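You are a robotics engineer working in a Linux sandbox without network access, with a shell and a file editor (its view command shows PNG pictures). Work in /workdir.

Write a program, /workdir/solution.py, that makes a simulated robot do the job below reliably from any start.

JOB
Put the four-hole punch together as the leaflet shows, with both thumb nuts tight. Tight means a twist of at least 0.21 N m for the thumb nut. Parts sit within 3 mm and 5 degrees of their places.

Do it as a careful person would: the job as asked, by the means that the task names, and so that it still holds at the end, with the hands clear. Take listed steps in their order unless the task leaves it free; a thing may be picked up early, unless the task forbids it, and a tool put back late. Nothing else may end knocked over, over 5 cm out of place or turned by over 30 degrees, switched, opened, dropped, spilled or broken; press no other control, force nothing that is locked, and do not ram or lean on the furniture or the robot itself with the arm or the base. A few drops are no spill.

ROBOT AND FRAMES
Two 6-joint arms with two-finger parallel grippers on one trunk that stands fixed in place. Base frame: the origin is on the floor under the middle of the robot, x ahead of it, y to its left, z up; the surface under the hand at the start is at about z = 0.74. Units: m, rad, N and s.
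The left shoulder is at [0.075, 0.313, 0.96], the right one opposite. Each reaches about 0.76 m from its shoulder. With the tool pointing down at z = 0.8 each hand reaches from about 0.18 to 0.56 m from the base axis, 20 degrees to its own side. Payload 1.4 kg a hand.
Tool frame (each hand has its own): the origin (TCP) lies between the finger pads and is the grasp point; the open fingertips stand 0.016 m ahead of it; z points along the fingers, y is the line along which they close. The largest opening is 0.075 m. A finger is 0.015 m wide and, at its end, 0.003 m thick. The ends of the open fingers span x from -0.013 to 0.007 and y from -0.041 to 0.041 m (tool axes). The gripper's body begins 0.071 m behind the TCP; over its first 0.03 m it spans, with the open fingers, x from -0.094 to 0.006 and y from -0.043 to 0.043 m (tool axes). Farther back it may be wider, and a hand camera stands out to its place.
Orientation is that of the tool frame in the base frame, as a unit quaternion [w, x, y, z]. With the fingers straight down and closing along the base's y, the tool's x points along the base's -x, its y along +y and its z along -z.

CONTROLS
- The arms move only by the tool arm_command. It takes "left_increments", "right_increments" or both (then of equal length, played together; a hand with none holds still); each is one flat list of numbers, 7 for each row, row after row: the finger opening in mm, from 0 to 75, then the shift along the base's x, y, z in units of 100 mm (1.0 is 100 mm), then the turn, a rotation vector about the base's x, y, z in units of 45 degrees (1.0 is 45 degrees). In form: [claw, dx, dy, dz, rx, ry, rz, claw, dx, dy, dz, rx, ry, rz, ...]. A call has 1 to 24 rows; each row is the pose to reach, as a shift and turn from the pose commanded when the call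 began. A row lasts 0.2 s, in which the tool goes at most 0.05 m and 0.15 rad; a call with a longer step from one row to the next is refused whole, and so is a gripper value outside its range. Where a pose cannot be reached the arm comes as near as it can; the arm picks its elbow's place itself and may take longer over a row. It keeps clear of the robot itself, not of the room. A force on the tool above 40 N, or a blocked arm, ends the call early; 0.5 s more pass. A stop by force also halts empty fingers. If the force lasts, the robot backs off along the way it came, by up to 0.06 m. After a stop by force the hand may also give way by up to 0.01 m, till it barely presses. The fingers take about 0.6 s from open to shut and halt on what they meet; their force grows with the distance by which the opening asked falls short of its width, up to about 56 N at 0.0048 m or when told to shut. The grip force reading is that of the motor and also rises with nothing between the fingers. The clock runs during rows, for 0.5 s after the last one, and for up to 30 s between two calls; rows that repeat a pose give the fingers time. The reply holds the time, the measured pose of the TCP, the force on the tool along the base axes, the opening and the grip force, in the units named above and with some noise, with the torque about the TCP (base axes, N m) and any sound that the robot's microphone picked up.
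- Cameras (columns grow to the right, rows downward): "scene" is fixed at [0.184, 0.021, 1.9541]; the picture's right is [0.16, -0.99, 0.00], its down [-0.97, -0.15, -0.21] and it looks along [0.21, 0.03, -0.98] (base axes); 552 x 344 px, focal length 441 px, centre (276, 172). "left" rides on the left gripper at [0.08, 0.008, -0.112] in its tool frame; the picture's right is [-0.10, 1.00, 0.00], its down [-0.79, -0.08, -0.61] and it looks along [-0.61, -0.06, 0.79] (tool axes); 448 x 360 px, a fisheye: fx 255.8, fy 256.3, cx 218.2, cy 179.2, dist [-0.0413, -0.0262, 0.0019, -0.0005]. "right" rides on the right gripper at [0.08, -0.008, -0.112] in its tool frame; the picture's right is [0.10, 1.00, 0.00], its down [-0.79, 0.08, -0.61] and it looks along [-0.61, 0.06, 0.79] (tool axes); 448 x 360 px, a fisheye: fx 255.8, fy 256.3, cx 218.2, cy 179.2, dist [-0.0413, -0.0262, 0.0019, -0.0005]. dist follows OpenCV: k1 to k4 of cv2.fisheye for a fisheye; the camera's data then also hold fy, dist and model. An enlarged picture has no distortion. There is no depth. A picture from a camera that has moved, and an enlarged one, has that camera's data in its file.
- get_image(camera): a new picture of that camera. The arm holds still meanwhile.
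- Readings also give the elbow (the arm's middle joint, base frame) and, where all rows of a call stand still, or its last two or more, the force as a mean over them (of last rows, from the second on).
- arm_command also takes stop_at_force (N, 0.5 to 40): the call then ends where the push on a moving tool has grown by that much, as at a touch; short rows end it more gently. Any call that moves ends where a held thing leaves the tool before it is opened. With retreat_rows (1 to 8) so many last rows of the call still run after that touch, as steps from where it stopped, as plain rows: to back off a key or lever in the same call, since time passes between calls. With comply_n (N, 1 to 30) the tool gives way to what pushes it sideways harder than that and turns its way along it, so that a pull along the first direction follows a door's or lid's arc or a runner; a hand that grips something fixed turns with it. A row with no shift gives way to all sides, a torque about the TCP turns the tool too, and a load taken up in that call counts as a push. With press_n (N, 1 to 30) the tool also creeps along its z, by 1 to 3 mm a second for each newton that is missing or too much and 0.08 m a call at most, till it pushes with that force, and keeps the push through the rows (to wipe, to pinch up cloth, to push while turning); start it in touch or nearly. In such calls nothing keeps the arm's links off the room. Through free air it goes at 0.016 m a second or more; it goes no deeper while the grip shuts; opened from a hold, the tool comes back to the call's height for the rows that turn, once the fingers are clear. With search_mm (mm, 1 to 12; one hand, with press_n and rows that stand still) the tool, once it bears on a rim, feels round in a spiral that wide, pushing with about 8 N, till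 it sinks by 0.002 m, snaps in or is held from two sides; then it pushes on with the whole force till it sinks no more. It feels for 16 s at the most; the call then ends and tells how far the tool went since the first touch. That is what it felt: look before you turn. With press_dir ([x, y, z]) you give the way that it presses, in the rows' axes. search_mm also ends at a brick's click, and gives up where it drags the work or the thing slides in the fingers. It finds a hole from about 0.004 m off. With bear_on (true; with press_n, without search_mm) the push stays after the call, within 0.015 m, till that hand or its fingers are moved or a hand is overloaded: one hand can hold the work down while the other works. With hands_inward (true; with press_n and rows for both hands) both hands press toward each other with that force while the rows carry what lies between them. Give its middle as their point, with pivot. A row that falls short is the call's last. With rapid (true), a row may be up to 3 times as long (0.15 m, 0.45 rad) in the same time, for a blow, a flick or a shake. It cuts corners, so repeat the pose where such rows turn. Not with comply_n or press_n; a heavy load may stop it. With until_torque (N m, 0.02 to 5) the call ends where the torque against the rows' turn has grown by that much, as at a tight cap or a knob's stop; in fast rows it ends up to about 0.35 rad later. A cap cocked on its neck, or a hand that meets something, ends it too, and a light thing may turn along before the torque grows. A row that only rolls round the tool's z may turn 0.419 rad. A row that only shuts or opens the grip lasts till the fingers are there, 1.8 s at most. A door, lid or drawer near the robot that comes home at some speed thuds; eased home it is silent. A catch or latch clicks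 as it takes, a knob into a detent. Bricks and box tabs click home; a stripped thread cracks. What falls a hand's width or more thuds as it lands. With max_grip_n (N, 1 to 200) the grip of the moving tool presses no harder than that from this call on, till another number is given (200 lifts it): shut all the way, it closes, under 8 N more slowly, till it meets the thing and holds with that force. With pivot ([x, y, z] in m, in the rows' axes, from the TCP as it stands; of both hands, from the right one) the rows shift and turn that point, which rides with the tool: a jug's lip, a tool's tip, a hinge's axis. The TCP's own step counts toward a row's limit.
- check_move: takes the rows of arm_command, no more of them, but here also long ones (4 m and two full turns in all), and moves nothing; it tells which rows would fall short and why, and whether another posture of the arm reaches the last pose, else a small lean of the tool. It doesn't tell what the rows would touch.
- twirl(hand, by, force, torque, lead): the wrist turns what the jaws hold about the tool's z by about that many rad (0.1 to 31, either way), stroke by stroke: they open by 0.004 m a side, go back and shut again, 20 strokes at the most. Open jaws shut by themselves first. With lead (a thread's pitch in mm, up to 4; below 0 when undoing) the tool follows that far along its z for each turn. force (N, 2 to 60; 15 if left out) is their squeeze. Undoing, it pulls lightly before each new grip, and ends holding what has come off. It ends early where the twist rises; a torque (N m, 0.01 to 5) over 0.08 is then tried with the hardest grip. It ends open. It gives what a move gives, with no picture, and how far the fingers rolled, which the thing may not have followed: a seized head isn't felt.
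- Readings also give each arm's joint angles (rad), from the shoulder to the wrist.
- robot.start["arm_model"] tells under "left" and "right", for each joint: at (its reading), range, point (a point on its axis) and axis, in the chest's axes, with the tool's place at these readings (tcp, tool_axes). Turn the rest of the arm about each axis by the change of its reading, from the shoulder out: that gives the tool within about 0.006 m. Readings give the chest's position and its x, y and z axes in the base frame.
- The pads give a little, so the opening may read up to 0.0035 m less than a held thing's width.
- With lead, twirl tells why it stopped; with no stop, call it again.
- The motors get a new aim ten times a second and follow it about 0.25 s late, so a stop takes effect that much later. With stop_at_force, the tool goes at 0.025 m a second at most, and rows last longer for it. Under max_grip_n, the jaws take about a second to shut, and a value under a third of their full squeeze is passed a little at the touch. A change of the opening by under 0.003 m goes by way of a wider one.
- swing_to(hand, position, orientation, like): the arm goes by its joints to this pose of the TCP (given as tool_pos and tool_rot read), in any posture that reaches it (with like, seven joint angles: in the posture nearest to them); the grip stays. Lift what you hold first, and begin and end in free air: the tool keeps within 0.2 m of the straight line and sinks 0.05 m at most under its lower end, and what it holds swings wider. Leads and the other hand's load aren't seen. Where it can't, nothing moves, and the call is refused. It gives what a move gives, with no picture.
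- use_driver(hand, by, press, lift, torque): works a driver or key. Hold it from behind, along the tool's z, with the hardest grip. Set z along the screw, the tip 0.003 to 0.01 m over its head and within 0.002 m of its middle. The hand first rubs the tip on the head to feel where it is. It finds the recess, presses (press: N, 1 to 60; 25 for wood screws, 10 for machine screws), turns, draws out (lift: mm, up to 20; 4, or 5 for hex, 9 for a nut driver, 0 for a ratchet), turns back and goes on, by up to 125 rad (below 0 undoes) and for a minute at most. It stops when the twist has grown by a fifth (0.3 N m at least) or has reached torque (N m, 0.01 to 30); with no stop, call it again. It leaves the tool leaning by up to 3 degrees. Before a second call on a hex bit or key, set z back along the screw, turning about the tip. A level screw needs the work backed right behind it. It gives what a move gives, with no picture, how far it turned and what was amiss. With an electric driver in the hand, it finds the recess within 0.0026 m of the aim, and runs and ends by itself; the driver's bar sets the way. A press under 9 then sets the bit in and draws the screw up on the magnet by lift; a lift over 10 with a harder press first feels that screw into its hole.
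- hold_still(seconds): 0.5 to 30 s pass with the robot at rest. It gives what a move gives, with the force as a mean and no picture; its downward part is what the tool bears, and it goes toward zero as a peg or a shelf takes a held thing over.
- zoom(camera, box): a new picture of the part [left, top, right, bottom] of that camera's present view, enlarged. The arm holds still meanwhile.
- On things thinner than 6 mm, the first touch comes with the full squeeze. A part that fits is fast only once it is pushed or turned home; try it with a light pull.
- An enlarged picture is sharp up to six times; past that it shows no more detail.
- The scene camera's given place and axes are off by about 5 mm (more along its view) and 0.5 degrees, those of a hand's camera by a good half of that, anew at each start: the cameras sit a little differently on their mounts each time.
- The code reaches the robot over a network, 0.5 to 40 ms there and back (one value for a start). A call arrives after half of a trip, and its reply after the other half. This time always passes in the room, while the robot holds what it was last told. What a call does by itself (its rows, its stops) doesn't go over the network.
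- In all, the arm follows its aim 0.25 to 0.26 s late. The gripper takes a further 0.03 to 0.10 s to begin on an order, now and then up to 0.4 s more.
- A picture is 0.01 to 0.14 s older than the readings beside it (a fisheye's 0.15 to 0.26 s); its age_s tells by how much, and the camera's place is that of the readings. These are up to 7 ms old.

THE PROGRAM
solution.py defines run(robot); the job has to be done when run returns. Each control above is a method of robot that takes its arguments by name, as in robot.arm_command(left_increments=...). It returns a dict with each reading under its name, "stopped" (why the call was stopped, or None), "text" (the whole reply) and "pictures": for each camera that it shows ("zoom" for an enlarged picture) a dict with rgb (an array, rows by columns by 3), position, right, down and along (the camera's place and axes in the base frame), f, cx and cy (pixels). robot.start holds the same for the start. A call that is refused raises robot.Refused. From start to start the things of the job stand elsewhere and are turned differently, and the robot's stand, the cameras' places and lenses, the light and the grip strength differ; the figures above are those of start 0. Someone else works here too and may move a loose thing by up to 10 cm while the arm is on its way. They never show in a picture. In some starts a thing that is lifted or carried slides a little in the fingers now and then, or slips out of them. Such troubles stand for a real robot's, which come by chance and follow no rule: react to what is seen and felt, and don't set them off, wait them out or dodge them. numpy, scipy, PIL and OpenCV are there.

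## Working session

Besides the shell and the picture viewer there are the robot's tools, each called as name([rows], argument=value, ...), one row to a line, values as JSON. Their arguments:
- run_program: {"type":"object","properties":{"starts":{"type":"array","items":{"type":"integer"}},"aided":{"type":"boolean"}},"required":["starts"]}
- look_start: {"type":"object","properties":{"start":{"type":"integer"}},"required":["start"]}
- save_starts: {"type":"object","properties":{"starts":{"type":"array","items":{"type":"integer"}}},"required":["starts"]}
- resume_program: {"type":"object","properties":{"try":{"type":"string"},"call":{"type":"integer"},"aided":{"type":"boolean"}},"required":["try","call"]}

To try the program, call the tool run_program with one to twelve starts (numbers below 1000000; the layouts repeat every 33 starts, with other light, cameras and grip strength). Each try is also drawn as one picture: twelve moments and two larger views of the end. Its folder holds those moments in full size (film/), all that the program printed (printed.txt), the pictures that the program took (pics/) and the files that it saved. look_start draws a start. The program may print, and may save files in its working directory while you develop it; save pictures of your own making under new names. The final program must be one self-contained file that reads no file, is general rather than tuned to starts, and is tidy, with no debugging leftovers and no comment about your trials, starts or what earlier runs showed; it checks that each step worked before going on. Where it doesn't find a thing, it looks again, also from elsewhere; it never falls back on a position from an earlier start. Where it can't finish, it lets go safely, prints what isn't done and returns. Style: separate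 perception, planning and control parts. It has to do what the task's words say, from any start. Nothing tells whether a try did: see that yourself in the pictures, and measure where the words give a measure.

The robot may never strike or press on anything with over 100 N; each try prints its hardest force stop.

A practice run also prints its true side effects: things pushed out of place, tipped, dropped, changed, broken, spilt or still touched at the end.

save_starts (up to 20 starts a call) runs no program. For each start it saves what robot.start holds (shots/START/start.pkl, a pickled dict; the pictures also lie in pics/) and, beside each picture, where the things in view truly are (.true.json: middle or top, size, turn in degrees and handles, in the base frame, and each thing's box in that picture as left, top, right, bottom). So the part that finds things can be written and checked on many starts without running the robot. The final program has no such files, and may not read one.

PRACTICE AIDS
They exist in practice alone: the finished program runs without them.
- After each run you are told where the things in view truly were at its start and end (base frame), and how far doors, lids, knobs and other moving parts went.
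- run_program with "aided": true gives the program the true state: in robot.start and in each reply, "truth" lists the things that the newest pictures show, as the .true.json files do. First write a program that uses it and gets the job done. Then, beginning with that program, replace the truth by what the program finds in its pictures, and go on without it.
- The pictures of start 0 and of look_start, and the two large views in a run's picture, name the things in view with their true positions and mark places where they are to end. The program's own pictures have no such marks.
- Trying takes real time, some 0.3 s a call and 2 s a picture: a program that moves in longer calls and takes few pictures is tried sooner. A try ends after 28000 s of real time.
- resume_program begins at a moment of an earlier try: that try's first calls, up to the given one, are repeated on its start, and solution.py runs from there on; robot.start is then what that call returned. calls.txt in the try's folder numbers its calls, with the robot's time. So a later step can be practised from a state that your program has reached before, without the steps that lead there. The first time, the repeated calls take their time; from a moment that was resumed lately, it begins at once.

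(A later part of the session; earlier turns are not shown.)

```bash
cd /workdir && wc -l src/*.py && du -sh runs && df -h . | tail -1 && cat src/b_shapes.py
```

```text
   201 src/a_geometry.py
   320 src/b_shapes.py
   326 src/c_vision.py
   160 src/d_calib.py
   485 src/e_scene.py
   188 src/e_vclose.py
   368 src/f_plan.py
   243 src/g_arm.py
   167 src/h_scene.py
   482 src/i_handling.py
   185 src/j_nuts.py
   174 src/y_job.py
    18 src/z_run.py
  3317 total
3.5G	runs
/dev/vda        252G  5.5G   76G   7% /
from a_geometry import *  #DBG


class Shape:
    """A solid made of boxes and upright cylinders, with the rims of its holes and other lines.

    Boxes are (x0, x1, y0, y1, z0, z1), cylinders (x, y, z0, z1, radius), rims (x, y, z, radius),
    lines pairs of points and bevels (lower, upper) for each cylinder, all in millimetres.
    """

    def __init__(self, boxes=(), cylinders=(), rims=(), lines=(), bevels=0):
        self.boxes = np.reshape(boxes, (-1, 3, 2)) * MM
        self.cylinders = np.reshape(cylinders, (-1, 5)) * MM
        self.bevels = np.broadcast_to(bevels, (len(self.cylinders), 2)) * MM
        self.rims = np.reshape(rims, (-1, 4)) * MM
        self.lines = np.reshape(lines, (-1, 2, 3)) * MM

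    @classmethod
    def joined(cls, shapes, offsets):
        """One solid made of several, each shifted by its offset."""
        parts = [(shape.boxes + offset[:, None], shape.cylinders + np.r_[offset, offset[2], 0],
                  shape.rims + np.r_[offset, 0], shape.lines + offset, shape.bevels)
                 for shape, offset in zip(shapes, np.array(offsets, float))]
        return cls(*(np.concatenate(part) / MM for part in zip(*parts)))

    @staticmethod
    def _line(start, end):
        count = int(3 * np.sqrt(np.linalg.norm(end - start) / MM)) + 1
        points = start + np.outer((np.arange(count) + 0.5) / count, np.subtract(end, start))
        return points, np.tile(np.subtract(end, start) / count, (count, 1))

    @staticmethod
    def _circle(x, y, z, radius):
        count = int(np.clip(radius / MM * 5, 20, 48))
        angle = np.arange(count) * 2 * np.pi / count
        spoke = radius * np.c_[np.cos(angle), np.sin(angle), 0 * angle]
        return [x, y, z] + spoke, np.cross(UP, spoke) * 2 * np.pi / count

    @cached_property
    def _fixed_edges(self):
        edges = [self._circle(*rim) for rim in self.rims] + [self._line(*line) for line in self.lines]
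        for (x, y, bottom, top, radius), (lower, upper) in zip(self.cylinders, self.bevels):
            circles = {(bottom, radius - lower), (bottom + lower, radius), (top - upper, radius), (top, radius - upper)}
            edges += [self._circle(x, y, *circle) for circle in circles]
        for box in self.boxes:
            for a, b in itertools.combinations(grid(*box), 2):
                if np.count_nonzero(a != b) == 1:
                    edges.append(self._line(a, b))
        return edges

    def edges(self, eye):
        """Points on the edges seen from the eye, and the step along the edge at each."""
        edges = list(self._fixed_edges)
        for (x, y, bottom, top, radius), (lower, upper) in zip(self.cylinders, self.bevels):
            bearing = np.arctan2(eye[1] - y, eye[0] - x)
            spread = np.arccos(min(1, radius / np.hypot(eye[0] - x, eye[1] - y)))
            for angle in (bearing - spread, bearing + spread):
                side = np.array([x + radius * np.cos(angle), y + radius * np.sin(angle), 0])
                edges.append(self._line(side + (bottom + lower) * UP, side + (top - upper) * UP))
        points, steps = (np.vstack(part) for part in zip(*edges))
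        seen = ~self.hides(points, eye)
        return points[seen], steps[seen]

    def hides(self, points, eye, margin=-0.15 * MM):
        """Which points lie behind the solid, grown by the margin, as seen from the eye."""
        ray = eye - points
        ray = np.where(np.abs(ray) < 1e-9, 1e-9, ray)
        hidden = np.zeros(len(points), bool)
        for box in self.boxes:
            a, b = (box[:, 0] - margin - points) / ray, (box[:, 1] + margin - points) / ray
            enter, leave = np.minimum(a, b).max(1), np.maximum(a, b).min(1)
            hidden |= (leave > np.maximum(enter, 0)) & (enter < 1)
        square = ray[:, 0] ** 2 + ray[:, 1] ** 2
        for x, y, bottom, top, radius in self.cylinders:
            dx, dy = points[:, 0] - x, points[:, 1] - y
            middle = -(dx * ray[:, 0] + dy * ray[:, 1]) / square
            reach = middle ** 2 - (dx ** 2 + dy ** 2 - (radius + margin) ** 2) / square
            half = np.sqrt(np.maximum(reach, 0))
            a, b = (bottom - margin - points[:, 2]) / ray[:, 2], (top + margin - points[:, 2]) / ray[:, 2]
            enter = np.maximum(middle - half, np.minimum(a, b))
            leave = np.minimum(middle + half, np.maximum(a, b))
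            hidden |= (reach > 0) & (leave > np.maximum(enter, 0)) & (enter < 1)
        return hidden

    @cached_property
    def pieces(self):
        """The corner points of each convex piece; tall boxes come in slices."""
        pieces = []
        for x, y, (bottom, top) in self.boxes:
            levels = np.linspace(bottom, top, 2 + int((top - bottom) / (25 * MM)))
            pieces += [grid(x, y, pair) for pair in zip(levels, levels[1:])]
        return pieces + [np.vstack([self._circle(x, y, z, radius)[0] for z in (bottom, top)])
                         for x, y, bottom, top, radius in self.cylinders]

    @cached_property
    def corners(self):
        return np.vstack(self.pieces)

    @cached_property
    def skin(self):
        """Points all over the surface, a good centimetre apart."""
        points = []
        for box in self.boxes:
            block = grid(*[np.linspace(low, high, 2 + int((high - low) / (13 * MM))) for low, high in box])
            points.append(block[np.isclose(block[..., None], box).any((1, 2))])
        for x, y, bottom, top, radius in self.cylinders:
            points += [self._circle(x, y, z, radius)[0][::3]
                       for z in np.linspace(bottom, top, 2 + int((top - bottom) / (13 * MM)))]
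        return np.vstack(points)

    @cached_property
    def bounds(self):
        return grid(*zip(self.corners.min(0), self.corners.max(0)))

    @cached_property
    def middle(self):
        return self.bounds.mean(0)

    @cached_property
    def height(self):
        return self.corners[:, 2].max()


class Coil:
    """The outline of a spring's wire: a right-handed helix whose end turns lie close."""

    RADIUS, WIRE = 6.65 * MM, 0.68 * MM
    TURNS, LEVELS = (0, 1, 6, 7), (0.7 * MM, 2.45 * MM, 23.55 * MM, 25.3 * MM)

    def __init__(self):
        turns = np.linspace(0, self.TURNS[-1], 32 * self.TURNS[-1] + 1)
        self.line = self.RADIUS * about(2, 2 * np.pi * turns)[..., 0]
        self.line[:, 2] = np.interp(turns, self.TURNS, self.LEVELS)

    def edges(self, eye):
        """Points on both sides of the wire as seen from the eye, and the step along the wire at each."""
        middles = self.line[::2]
        steps, rays = np.gradient(middles, axis=0), unit(eye - middles)
        sides = self.WIRE * unit(np.cross(steps, rays))
        points, steps, rays = np.vstack([middles + sides, middles - sides]), np.tile(steps, (2, 1)), np.tile(rays, (2, 1))
        ahead = rays @ self.line.T - np.sum(rays * points, 1, keepdims=True)
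        aside = np.square(self.line - points[:, None]).sum(2) - ahead ** 2
        seen = ~((ahead > 2 * self.WIRE) & (aside < (1.25 * self.WIRE) ** 2)).any(1)
        return points[seen], steps[seen]


# What a pixel can show.
HIDDEN, BARE, BLUE, YELLOW, RED, WOOD, STEEL, BLACK = range(8)


@dataclass(frozen=True, eq=False)
class Kind:
    """A sort of thing: its shape, the materials it may show, and how it is held.

    The fingers close on the width, with their tips at the grip height above its lower face.
    """

    name: str
    shape: Shape
    materials: tuple
    count: int = 1
    width: float = 0.0
    grip: float = 0.0
    reversible: bool = False
    weight: float = 0.0

    @property
    def small(self):
        return not len(self.shape.boxes)


# The frame of a bar lies under the middle of its row of holes, with x along the row.
HOLES = (-120, -40, 40, 120)
STUDS = (-158, 158)
BASE = Kind("base", Shape([(-180, 180, -58, 32, 0, 18)], [(x, 0, 18, 66, 3.95) for x in STUDS],
                          [(x, 0, 18, 5.3) for x in HOLES]), (BLUE,), 1, 90 * MM)
BED = Kind("paper bed", Shape([(-172, 172, -36, 22, 0, 10), (-140, 140, 14.3, 22, 10, 18.5)], (),
                              [(x, 0, 10, 9.85) for x in HOLES] + [(x, 0, 10, 4.8) for x in STUDS]),
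           (YELLOW, WOOD), 1, 58 * MM, 2.5 * MM, weight=2.0)
GUIDE = Kind("guide bar", Shape([(-172, 172, -13, 13, 0, 16)], (),
                                [(x, 0, 16, 9) for x in HOLES] + [(x, 0, 13, 3.3) for x in HOLES]
                                + [(x, 0, 16, 4.8) for x in STUDS]),
             (STEEL, BLACK, BLUE), 1, 26 * MM, 3 * MM, True, weight=3.0)
HANDLE = Kind("handle bar", Shape([(-138, 138, -15.5, 15.5, 0, 20)]), (RED, WOOD), 1, 31 * MM, 3 * MM, True,
              weight=1.5)

# The frame of a small part lies in the middle of its lower face, with z along its axis.
DIE = Kind("die", Shape((), [(0, 0, 0, 7, 5), (0, 0, 7, 17, 9.1)], [(0, 0, 0, 3.15), (0, 0, 17, 3.15)],
                        bevels=[(0.8, 0), (0.6, 0.6)]), (STEEL, BLACK), 4, 18 * MM, 10 * MM)
COLLAR = Kind("collar", Shape((), [(0, 0, 0, 12, 11)], [(0, 0, 0, 5.1), (0, 0, 12, 5.1)], bevels=0.4),
              (BLACK, STEEL), 2, 22 * MM, 3 * MM, True)
NUT = Kind("thumb nut", Shape((), [(0, 0, 0, 4, 8), (0, 0, 4, 13, 14)], [(0, 0, 0, 4.2), (0, 0, 13, 4.2)],
                              bevels=[(0, 0), (0, 0.6)]), (YELLOW, WOOD, BLACK), 2, 28 * MM, 4 * MM)
SPRING = Kind("spring", Shape((), [(0, 0, 0, 26, 7.4)], bevels=0.4), (YELLOW, WOOD, BLACK), 4, 15 * MM, 11 * MM, True)
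PIN = Kind("pin", Shape((), [(0, 0, 0, 37, 3), (0, 0, 37, 49, 7.9)], bevels=[(0.9, 0), (0, 1.3)]),
           (BLACK, STEEL), 4, 16 * MM, 39 * MM)
BARS = (BASE, BED, GUIDE, HANDLE)
SMALL_PARTS = (DIE, COLLAR, NUT, SPRING, PIN)

# What else stands on the table.
SLOTS = (-50, 0, 50, 100)
PLATE = (-125, 125, -45, 45, 0, 5)
DIE_RACK = Kind("die rack", Shape([PLATE, (-75, 125, -41, -6.5, 5, 13)], [(x, 25, 5, 22, 3.5) for x in SLOTS],
                                  [(x, -24, 13, 5.3) for x in SLOTS]), (WOOD,))
PIN_RACK = Kind("pin rack", Shape([PLATE, (-75, 125, -17, 17, 5, 27)], (), [(x, 0, 27, 3.4) for x in SLOTS]),
                (WOOD,))
LEAFLET = Kind("leaflet", Shape([(0, 3, -210, 210, 0, 297)], lines=(
    [((0, -200, z), (0, 200, z)) for z in (94, 186)] + [((0, y, 94), (0, y, 280)) for y in (-100.5, 0, 100.5)]
    + [((0, -194, z), (0, -60, z)) for z in (28, 62)] + [((0, y, 28), (0, y, 62)) for y in (-194, -60)])),
    (BLUE, YELLOW, RED, WOOD, STEEL, BLACK))
LEAFLET_LEAN = pose(about(1, 0.51))
TRUNK = Kind("robot", Shape([(-200, 167, -437, 437, 56, 122)], [(60, y, 122, 280, 55) for y in (-300, 300)]),
             (BLUE, STEEL, BLACK))


@dataclass(eq=False)
class Thing:
    """Something at a place; once it is seated it belongs to the punch."""

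    kind: Kind
    place: np.ndarray
    seated: bool = False

    @property
    def shape(self):
        return self.kind.shape

    @property
    def middle(self):
        return carry(self.place, self.shape.middle)

    @property
    def bulk(self):
        """The middle of a bar, or of the thick piece of a small part."""
        return carry(self.place, self.shape.cylinders[-1, 2:4].mean() * UP) if self.kind.small else self.middle

    @property
    def bounds(self):
        return carry(self.place, self.shape.bounds)

    @property
    def corners(self):
        return carry(self.place, self.shape.corners)

    @property
    def pieces(self):
        return [carry(self.place, piece) for piece in self.shape.pieces]

    @property
    def tilt(self):
        return angle_between(self.place[:3, 2], UP)

    def hides(self, points, eye, margin=0.8 * MM):
        back = inverse(self.place)
        return self.shape.hides(carry(back, points), carry(back, eye), margin)

    def contains(self, points, margin):
        return self.hides(points, points + 1e-6, margin)

    def fills(self, point):
        """Whether a point lies inside one of the thing's boxes."""
        local, boxes = carry(inverse(self.place), point), self.shape.boxes
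        return ((boxes[..., 0] < local) & (local < boxes[..., 1])).all(1).any()

    def floors_under(self, point, sunk):
        """The heights of the flat tops that lie under or over a point, and of floors sunk into the holes there."""
        local, boxes, rims = carry(inverse(self.place), point), self.shape.boxes, self.shape.rims
        inside = ((boxes[:, :2, 0] < local[:2]) & (local[:2] < boxes[:, :2, 1])).all(1)
        tops = list(boxes[inside, 2, 1])
        if tops and sunk and (np.linalg.norm(rims[:, :2] - local[:2], axis=1) < 9 * MM).any():
            tops.append(max(tops) - sunk)
        return [carry(self.place, [*local[:2], top])[2] for top in tops]


def as_one(things):
    """Things that are all turned alike, as one thing in the frame of the first."""
    first = things[0]
    offsets = [carry(inverse(first.place), thing.place[:3, 3]) for thing in things]
    return Thing(replace(first.kind, shape=Shape.joined([thing.shape for thing in things], offsets)), first.place)


class Gripper:
    """The hand's shape in the tool frame."""

    # Sections of a finger from its tip back: z, x of the far edge, x of the near edge, thickness.
    SECTIONS = np.array([(16, -7, 6, 2.8), (0, -19, 6.5, 5.5), (-10, -28, 7, 7.5), (-25, -45, 7, 14),
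                         (-40, -70, 7, 21), (-50, -96, 7, 25), (-62, -96, 7, 26)]) * MM
    BODY = Shape([(-96, 7, -46, 46, -84, -60), (-92, -60, -16, 16, -115, -85), (-15, 85, -5, 5, -128, -117)],
                 [(-44, 0, -190, -85, 31)])
    CAMERA = Shape([(-14, 14, -14, 14, -24, 0)])
    EYE = np.array([80, 0, -112]) * MM

    @classmethod
    def finger_pieces(cls, opening):
        pieces = []
        for side in (-1, 1):
            rings = [grid([far, near], side * (opening / 2 + np.array([0, thickness])), [z])
                     for z, far, near, thickness in cls.SECTIONS]
            pieces += [np.vstack(pair) for pair in zip(rings, rings[1:])]
        return pieces

    @classmethod
    def finger_skin(cls, opening):
        points = []
        for z in np.array([16, 13, 10, 6, 2, -3, -9, -16, -24, -32, -41, -50]) * MM:
            far, near, thickness = (np.interp(-z, -cls.SECTIONS[:, 0], cls.SECTIONS[:, i]) for i in (1, 2, 3))
            across = np.linspace(far, near, 4 + int((near - far) / (16 * MM)))
            points.append(grid(across, np.outer([-1, 1], [opening / 2, opening / 2 + thickness]).ravel(), [z]))
        return np.vstack(points)

    @classmethod
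    def body_skin(cls, mount):
        return np.vstack([cls.BODY.skin, carry(mount, cls.CAMERA.skin)])

    @staticmethod
    def finger_outline(opening):
        """The edges of both fingers that stand out in the hand's camera."""
        corners = np.array([(-45, 0, -35), (-6.5, 0, 16), (5.5, 0, 16), (5.5, 2.5, 16), (6, 7, -10), (6.5, 15, -29)])
        chains = [(corners + [0, opening / MM / 2, 0]) * [1, side, 1] for side in (-1, 1)]
        return Shape(lines=[line for chain in chains for line in zip(chain, chain[1:])])
```

```bash
cd /workdir && cat src/f_plan.py
```

```text
from e_scene import *  #DBG


# =============================================================================
# Planning: room for the hand, grasps, moves and routes
# =============================================================================

OPEN = 75 * MM
HOVER = 45 * MM
HAND_OUTLINE = np.vstack([Gripper.finger_skin(OPEN)[::3], Gripper.BODY.skin[::5], Gripper.BODY.pieces[0]])


def trunk_gap(read):
    """How far the open hand stays in front of the trunk at each tool pose, as the robot reckons it."""
    flat = read.reshape(-1, 4, 4)
    gaps = np.full(len(flat), 1.0)
    near = np.flatnonzero(flat[:, 0, 3] < 0.4)
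    x, y, z = np.moveaxis(flat[near, :3, :3] @ HAND_OUTLINE.T + flat[near, :3, 3:], 1, 0)
    (_, front), (_, side), (bottom, top) = TRUNK.shape.boxes[0]
    level = (np.abs(y) < side + 12 * MM) & (z > TABLE + bottom - 12 * MM) & (z < TABLE + top + 12 * MM)
    gaps[near] = np.where(level, x - front, 1.0).min(1)
    return gaps.reshape(read.shape[:-2])


def strain(model, tools):
    """A cost for how near each tool pose takes the arm to its limits, and the hand to the trunk.

    The limits hold both for the posture that is commanded and for the one that the arm truly takes.
    """
    kinematics, posture, true = model.kinematics, model.posture(tools), model.kinematics.backward(tools)
    spare = np.minimum(kinematics.spare(posture) - 0.03, kinematics.spare(true) + 0.01)
    spare[..., 2] = np.minimum(spare[..., 2], (posture[..., 2] - kinematics.LEAST_ELBOW + 0.04) / 3)
    costs = np.where((spare > 0).all(-1), (0.1 / np.maximum(spare, 0.004)).sum(-1) ** 1.5 / 3, np.inf)
    beyond_reach = np.linalg.norm((kinematics.forward(true) - tools)[..., :3, 3], axis=-1)
    costs += np.interp(true[..., 2], [0, 0.3, 0.5], [10, 2, 0]) + 2 * beyond_reach / MM
    return costs + np.interp(trunk_gap(kinematics.forward(posture)) / MM, [4, 12, 22], [20, 4, 0], left=np.inf)


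def ill_luck(model, tools):
    """A cost for tool poses that are like those at which this arm has failed."""
    costs = np.zeros(len(tools))
    for failed in model.failures:
        twists = twist_between(failed, tools) / np.repeat([0.5, 30 * MM], 3)
        costs += 5 * np.exp(-np.square(twists).sum(1))
    return costs


def rate(model, relief, tools, kind):
    """The cost of gripping or letting go of a part at each tool pose; infinite where that can't be done."""
    flat = tools.reshape(-1, 4, 4)
    costs = np.full(len(flat), np.inf)
    some = np.flatnonzero(flat[:, 2, 2] < -0.15)
    if len(some):
        costs[some] = strain(model, flat[some]) + 0.3 * strain(model, raised(flat[some], HOVER))
    some = np.flatnonzero(np.isfinite(costs))
    for first in range(0, len(some), 300):
        batch = some[first:first + 300]
        room = relief.room(model, flat[batch], kind.width + 4 * MM)
        costs[batch] += np.interp(room / MM, [0, 2, 4, 6, 10], [12, 4, 1.5, 0.6, 0], left=np.inf)
        costs[batch] += 6 * relief.blocks_view(model, flat[batch], HOVER) + ill_luck(model, flat[batch])
        costs[batch] += 0.3 * strain(model, raised(flat[batch], 1.5 * HOVER)).clip(0, 20)
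    return costs.reshape(tools.shape[:-2])


def awkwardness(tools, ratings, kind):
    """A cost for fitting a part with a leaning hand, and for having little room to turn a nut."""
    lean = angle_between(tools[..., :3, 2], -UP)
    if kind is not NUT:
        return (lean / 0.3) ** 2
    share = np.isfinite(ratings).mean(1, keepdims=True)
    return np.where(lean < 0.3, (lean / 0.1) ** 2 + 40 * (0.55 - share).clip(0), np.inf)


def opening_for(model, relief, tool, kind):
    """An opening that shares the room at a tool pose between the fingers' insides and outsides."""
    return min(OPEN, kind.width + 5 * MM + max(0, relief.room(model, tool[None], kind.width + 4 * MM)[0]))


@cache
def symmetries(kind):
    """The motions that leave a part looking the same."""
    middle = shift(kind.shape.middle)
    if not kind.small:
        return middle @ pose(about(2, np.pi * np.arange(1 + kind.reversible))) @ inverse(middle)
    spins = pose(about(2, np.radians(np.arange(0, 360, 12))))
    flip = middle @ pose(about(0, np.pi)) @ inverse(middle)
    return np.concatenate([spins, flip @ spins]) if kind.reversible else spins


SLANT_STEP = np.radians(7.5)


@cache
def grasps(kind):
    """Tool poses in a part's frame, in the order of their slant about the closing line, and a cost for each.

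    A pin whose head hides its shank from the hand's camera doesn't show how it leans.
    """
    count = 7 if not kind.small else 12 if kind.reversible else 24
    poses, costs = [], []
    offsets = [0] if kind.small else np.array([0, -15, 15, -30, 30]) * MM
    for yaw, offset in itertools.product([0] if kind.small else [0, np.pi], offsets):
        for slant in np.arange(-count, count + 1) * SLANT_STEP:
            rotation = tool_rotation(yaw, slant)
            sine, cosine = abs(np.sin(slant)), abs(np.cos(slant))
            pad = 16 * MM - (5.5 - 6.5 * cosine) / sine * MM if kind.small and sine > 0.75 else 9 * MM
            corners = (np.array([(-7 * MM, 0, 16 * MM - pad), (6 * MM, 0, 16 * MM - pad)]) @ rotation.T)[:, 2]
            upright = abs(slant) < np.pi / 2 + 0.01
            height = kind.grip - corners.min() if upright else kind.shape.height - 2.5 * MM - corners.max()
            poses.append(pose(rotation, [offset, kind.shape.middle[1], height]) @ shift([0, 0, -pad]))
            end_on = kind is PIN and angle_between(carry(poses[-1], Gripper.EYE) - kind.grip * UP, UP) < 0.27
            costs.append(min(slant ** 2, 1.5) + (offset / (12 * MM)) ** 2 + 25 * end_on)
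    return np.array(poses), np.array(costs)


@dataclass
class Station:
    """A pose at which a part is taken up or put down, and by how much it may lean when let go."""

    place: np.ndarray
    slack: float = 0.0
    final: bool = False


@dataclass
class Move:
    """One arm takes a part up at a tool pose and brings it to a station."""

    model: ArmModel
    tool: np.ndarray
    station: Station
    cost: float


@dataclass
class Stroke:
    """One arm draws a part along with its fingertips, from a tool pose, by a way and with a downward push."""

    model: ArmModel
    tool: np.ndarray
    way: np.ndarray
    press: float
    cost: float


class Planner:
    """Finds the cheapest way to bring a part to one of its places, by way of the table if need be."""

    RELAY_COST = 5.0

    def __init__(self, models, thing, others, bare):
        self.models, self.thing, self.kind = models, thing, thing.kind
        self.relief = Relief(others)
        self.bare = bare
        self.grasps, self.grasp_costs = grasps(self.kind)
        self._ratings = {}
        self.start = Station(thing.place)

    def tools(self, station):
        return station.place @ symmetries(self.kind)[:, None] @ self.grasps

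    def ratings(self, station):
        """The cost for each arm, symmetry and grasp at a station."""
        key = station.place.tobytes()
        if key not in self._ratings:
            tools = self.tools(station)
            self._ratings[key] = np.array([rate(model, self.relief, tools, self.kind) for model in self.models])
            if station.final:
                self._ratings[key] = 2 * self._ratings[key] + awkwardness(tools, self._ratings[key], self.kind)
        return self._ratings[key]

    def taking(self, station):
        return self.ratings(station).min(1) + self.grasp_costs

    def leaving(self, station):
        costs = self.ratings(station).min(1)
        steps = np.arange(-int(station.slack / SLANT_STEP), int(station.slack / SLANT_STEP) + 1)
        return ndimage.grey_erosion(costs, structure=-2.0 * steps[None] ** 2, mode="nearest")

    def free_spots(self, radius, most):
        """Well spread points on the bare table, around the middle, with that much free room."""
        chart = self.relief.chart
        taken = (self.relief.layers[0].reshape(chart.shape) > TABLE + MM) | ~self.bare
        room = cv2.distanceTransform(np.uint8(~taken), cv2.DIST_L2, 3).ravel() * chart.cell
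        cells = np.flatnonzero(room > radius)
        points = chart.point(cells)
        merit = np.minimum(room[cells], radius + 30 * MM) - 0.12 * np.linalg.norm(points - [0.35, 0], axis=1)
        spots = []
        while len(spots) < most and np.isfinite(merit).any():
            spots.append(points[merit.argmax()])
            merit[np.linalg.norm(points - spots[-1], axis=1) < 70 * MM] = -np.inf
        return spots

    def standing_relays(self):
        slack = {PIN: 0, SPRING: SLANT_STEP}.get(self.kind, 2 * SLANT_STEP)
        return [Station(on_table(*spot, 0), slack + 1e-6) for spot in self.free_spots(35 * MM, 24)]

    def lying_relays(self):
        lean = pose(about(1, np.radians(82 if self.kind is PIN else 90))) @ shift(-self.kind.shape.middle)
        lean = raised(lean, -carry(lean, self.kind.shape.corners)[:, 2].min())
        return [Station(on_table(*spot, yaw) @ lean, 3 * SLANT_STEP + 1e-6)
                for spot in self.free_spots(55 * MM, 6) for yaw in np.arange(6) * np.pi / 3]

    def bar_relays(self):
        places = on_table(*grid(np.arange(0.24, 0.6, 0.015), np.arange(-0.3, 0.31, 0.03),
                                np.radians(np.arange(0, 180 if self.kind.reversible else 360, 15))).T)
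        skin = self.kind.shape.skin[self.kind.shape.skin[:, 2] == 0]
        places = places[self.relief.depths(places, skin)[4] < MM]
        ends = self.relief.chart.pixels(rotate(places[:, None], self.kind.shape.bounds) + places[:, None, :3, 3])
        ends = np.clip(ends.round().astype(int), 0, np.array(self.bare.shape[::-1]) - 1)
        places = places[self.bare[ends[..., 1], ends[..., 0]].all(1)]
        return [Station(place) for place in places[::1 + len(places) // 120]]

    def cheapest(self, goals, relays):
        start, stations = self.start, relays + goals
        taking = np.array([self.taking(station) for station in [start] + relays])
        leaving = np.array([self.leaving(station) for station in stations])
        moves = (taking[:, None] + leaving[None]).min((2, 3))
        to_go = np.r_[np.full(len(relays), np.inf), np.zeros(len(goals))]
        for _ in range(3):
            to_go[:len(relays)] = (moves[1:] + to_go).min(1) + self.RELAY_COST * (3 if self.kind is PIN else 1)
        best = (moves[0] + to_go).argmin()
        arm, grasp = np.unravel_index((taking[0] + leaving[best]).argmin(), leaving[best].shape)
        tool = self.tools(start)[self.ratings(start)[arm, :, grasp].argmin(), grasp]
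        return Move(self.models[arm], tool, stations[best], moves[0, best] + to_go[best])

    def first_move(self, goals):
        """The first move on the cheapest way to a goal; None if there is no way."""
        relays = []
        move = self.cheapest(goals, relays)
        for more, tolerable in self.relay_choices():
            if move.cost > tolerable and np.isfinite(self.taking(self.start)).any():
                relays += more()
                move = self.cheapest(goals, relays)
        return move if np.isfinite(move.cost) else None

    def relay_choices(self):
        """Ways to put the part down in between, each with the cost from which it is worth a thought."""
        return ((self.standing_relays, 12), (self.lying_relays, 40)) if self.kind.small else ((self.bar_relays, 14),)

    def way_out(self, model, held):
        """The handiest station on the table for a part that is held at a pose in the tool frame."""
        for more, _ in self.relay_choices():
            stations = more()
            costs = [setting_down(model, self.relief, held, station)[0] + 0.1 * rank * self.kind.small
                     for rank, station in enumerate(stations)]
            if np.isfinite(costs).any():
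                return stations[np.argmin(costs)]
        return None

    def rakes(self, yaw):
        """Tool poses from which the shut fingertips draw the part away from a yaw, with a push and a cost for each.

        The tips either reach behind the part, or press into a hole in its top.
        """
        middle, corners, ahead = self.thing.middle, self.thing.corners, about(2, yaw)[:, 0]
        pitches, rolls = np.radians(grid(np.r_[0:50:5, 50:66:2.5], [-90, -70, -60, -45, 0, 45, 60, 70, 90])).T
        rotations = tool_rotation(yaw, pitches) @ about(2, rolls)
        fingers = rotate(rotations[:, None], Gripper.finger_skin(0))
        lowest = fingers[..., 2:] < fingers[..., 2:].min(1, keepdims=True) + 0.1 * MM
        tips = (fingers * lowest).sum(1) / lowest.sum(1)
        holes = np.r_[middle[:2], corners[:, 2].max()][None] if self.kind.small else carry(
            self.thing.place, grid(np.multiply(HOLES[1:3], MM), [0], self.kind.shape.boxes[0, 2, 1:]))
        sunk = min(9 * MM, holes[0, 2] - corners[:, 2].min() - 3.5 * MM)
        beyond = ((corners - middle) @ ahead).max() + 5 * MM + sunk * np.tan(pitches)
        points = [np.r_[middle[:2], holes[0, 2] - sunk] + np.outer(beyond, ahead) - tips]
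        points += [hole - 2 * MM * UP + 1.5 * MM * ahead - tips for hole in holes]
        hole_is_up = len(self.kind.shape.rims) and abs(self.thing.place[2, 2]) > 0.9
        in_hole = np.repeat(np.arange(len(points)) > 0, len(pitches))
        costs = np.tile(pitches + (pitches / 0.55) ** 4, len(points)) + (2 if hole_is_up else 12) * in_hole
        costs += 6 * in_hole * np.tile(np.abs(np.abs(rolls) - 1.15), len(points))
        return pose(np.concatenate([rotations] * len(points)), np.vstack(points)), 2.0 * in_hole, costs

    def raking(self):
        """A stroke that draws a part which no grasp reaches to a better place; a bar is drawn across its length."""
        strokes = []
        across = yaw_of(self.thing.place) + np.array([-1, 1]) * np.pi / 2
        for yaw, model in itertools.product(np.radians(np.arange(0, 360, 10)) if self.kind.small else across, self.models):
            ways = np.outer([-45 * MM, -32 * MM, -20 * MM], about(2, yaw)[:, 0])
            ways = ways[self.relief.depths(shift(ways) @ self.start.place, self.kind.shape.skin)[0] < 3 * MM]
            if not len(ways):
                continue
            way, (tools, pushes, costs) = ways[0], self.rakes(yaw)
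            costs = costs + strain(model, tools) + strain(model, shift(way) @ tools) + ill_luck(model, tools)
            for part in (0, 0.5, 1) if np.isfinite(costs.min()) else ():
                costs[self.relief.room(model, shift(part * way) @ tools, 0) < 2 * MM] = np.inf
            if np.isfinite(costs.min()):
                to_go = min(self.taking(Station(shift(way) @ self.start.place)).min(), 60) - 500 * np.linalg.norm(way)
                best = costs.argmin()
                strokes.append(Stroke(model, tools[best], way, pushes[best], costs[best] + to_go))
        return min(strokes, key=lambda stroke: stroke.cost, default=None)


def setting_down(model, relief, held, station):
    """The cost and the best tool pose for putting a part, held at a pose in the tool frame, down at a station."""
    steps = np.arange(-int(station.slack / 0.04), int(station.slack / 0.04) + 1) * 0.04
    hinge = unit(held.place[1, :3])
    leans = pose(turn(np.outer(steps, hinge)))
    places = station.place @ symmetries(held.kind)[:, None] @ leans
    lowest = (places[..., 2, :3] @ held.shape.corners.T).min(-1) + places[..., 2, 3]
    places = raised(places, carry(station.place, held.shape.corners)[:, 2].min() - lowest)
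    tools = places @ inverse(held.place)
    costs = rate(model, relief, raised(tools, 5 * MM), held.kind) + 2 * (steps / SLANT_STEP) ** 2
    return costs.min(), tools.reshape(-1, 4, 4)[costs.argmin()]


def roomiest(model, relief, tools, load):
    """Of some tool poses, the first that has the most room for the arm, the hand and its load."""
    hand = relief.room(model, tools, load.kind.width)
    touching = relief.depths(raised(tools @ load.place, 8 * MM), load.shape.skin)[2] > 0
    costs = np.minimum(strain(model, tools), 50) + 100 * touching + 100 * (hand < 0) + 300 * (6 * MM - hand).clip(0)
    return tools[(costs + 0.5 * np.arange(len(tools))).argmin()]


def spun(tool, point, angles):
    """A pose turned about the upright through a point."""
    return shift(point) @ pose(about(2, angles)) @ shift(-point) @ tool


def widest_stroke(model, relief, tool, point, opening):
    """The first and last angle of the longest clockwise turn that the hand can make about a point.

    More strain is put up with where that turn would be short.
    """
    angles, first, last = np.radians(np.arange(360, -360, -5)), 0.0, 0.0
    tools = spun(tool, point, angles)
    costs = np.where(relief.room(model, tools, opening) >= 0, strain(model, tools), np.inf)
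    for tolerable in (4, 12):
        runs, count = ndimage.label(costs < costs.min() + tolerable)
        if count and first - last < np.pi:
            first, last = angles[runs == 1 + np.bincount(runs)[1:].argmax()][[0, -1]]
    return first, last


def lookout(model, relief, now, part, across, seen_from):
    """The cost and the best tool pose for a look at a part: from a new side, and if it can be, across the punch."""
    standoff = 55 * MM + part.shape.height / 2 if part.kind.small else 0.13
    rotations = tool_rotation(*grid(np.radians(np.arange(0, 360, 10)), np.radians([-10, 0, 10, 20, 30, 40])).T)
    tools = pose(rotations, part.middle) @ shift([0, 0, -standoff])
    rays = unit(part.middle - (tools @ model.mount)[:, :3, 3])
    costs = strain(model, tools) + 0.7 * np.abs(model.posture(tools) - model.posture(now)).max(1)
    costs += (3 if part.kind.small else 6) * (0.8 - np.abs(rays @ across)).clip(0)
    for eye in seen_from:
        costs += 100 * (0.5 - angle_between(rays, part.middle - eye)).clip(0)
    costs[relief.room(model, tools, OPEN) < 10 * MM] = np.inf
    return costs.min(), tools[costs.argmin()]


def route(model, relief, start, end, points):
    """A dense path that takes the points, given in the tool frame, up over everything and down again."""
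    first, last = model.kinematics.allowed(model.posture(np.array([start, end])))
    parts = np.linspace(0, 1, 50)[:, None]
    middle = (first + last) / 2
    tucked = np.r_[middle[0], 0.55, 1.25, 0.9, 0, middle[5]]
    options = []
    for pull in (0, 0.5, 1):
        path = model.from_posture(first + parts * (last - first) + pull * np.sin(np.pi * parts) * (tucked - middle))
        lowest = (path[:, 2, :3] @ points.T).min(1) + path[:, 2, 3]
        need = np.maximum(relief.depths(path, points)[-1] + 22 * MM, TABLE + 70 * MM - lowest).clip(0)
        lift = ndimage.uniform_filter1d(ndimage.maximum_filter1d(need, 15), 9)
        path = raised(path, lift)
        options.append((lift.max() + 0.04 * pull + 0.02 * np.isinf(strain(model, path)).sum(), len(options), path))
    path = min(options)[2]
    return np.concatenate([line(start, path[0]), path, line(path[-1], end)])


def line(start, end):
    return twisted(start, np.linspace(0, 1, 11)[1:, None] * twist_between(start, end))
```

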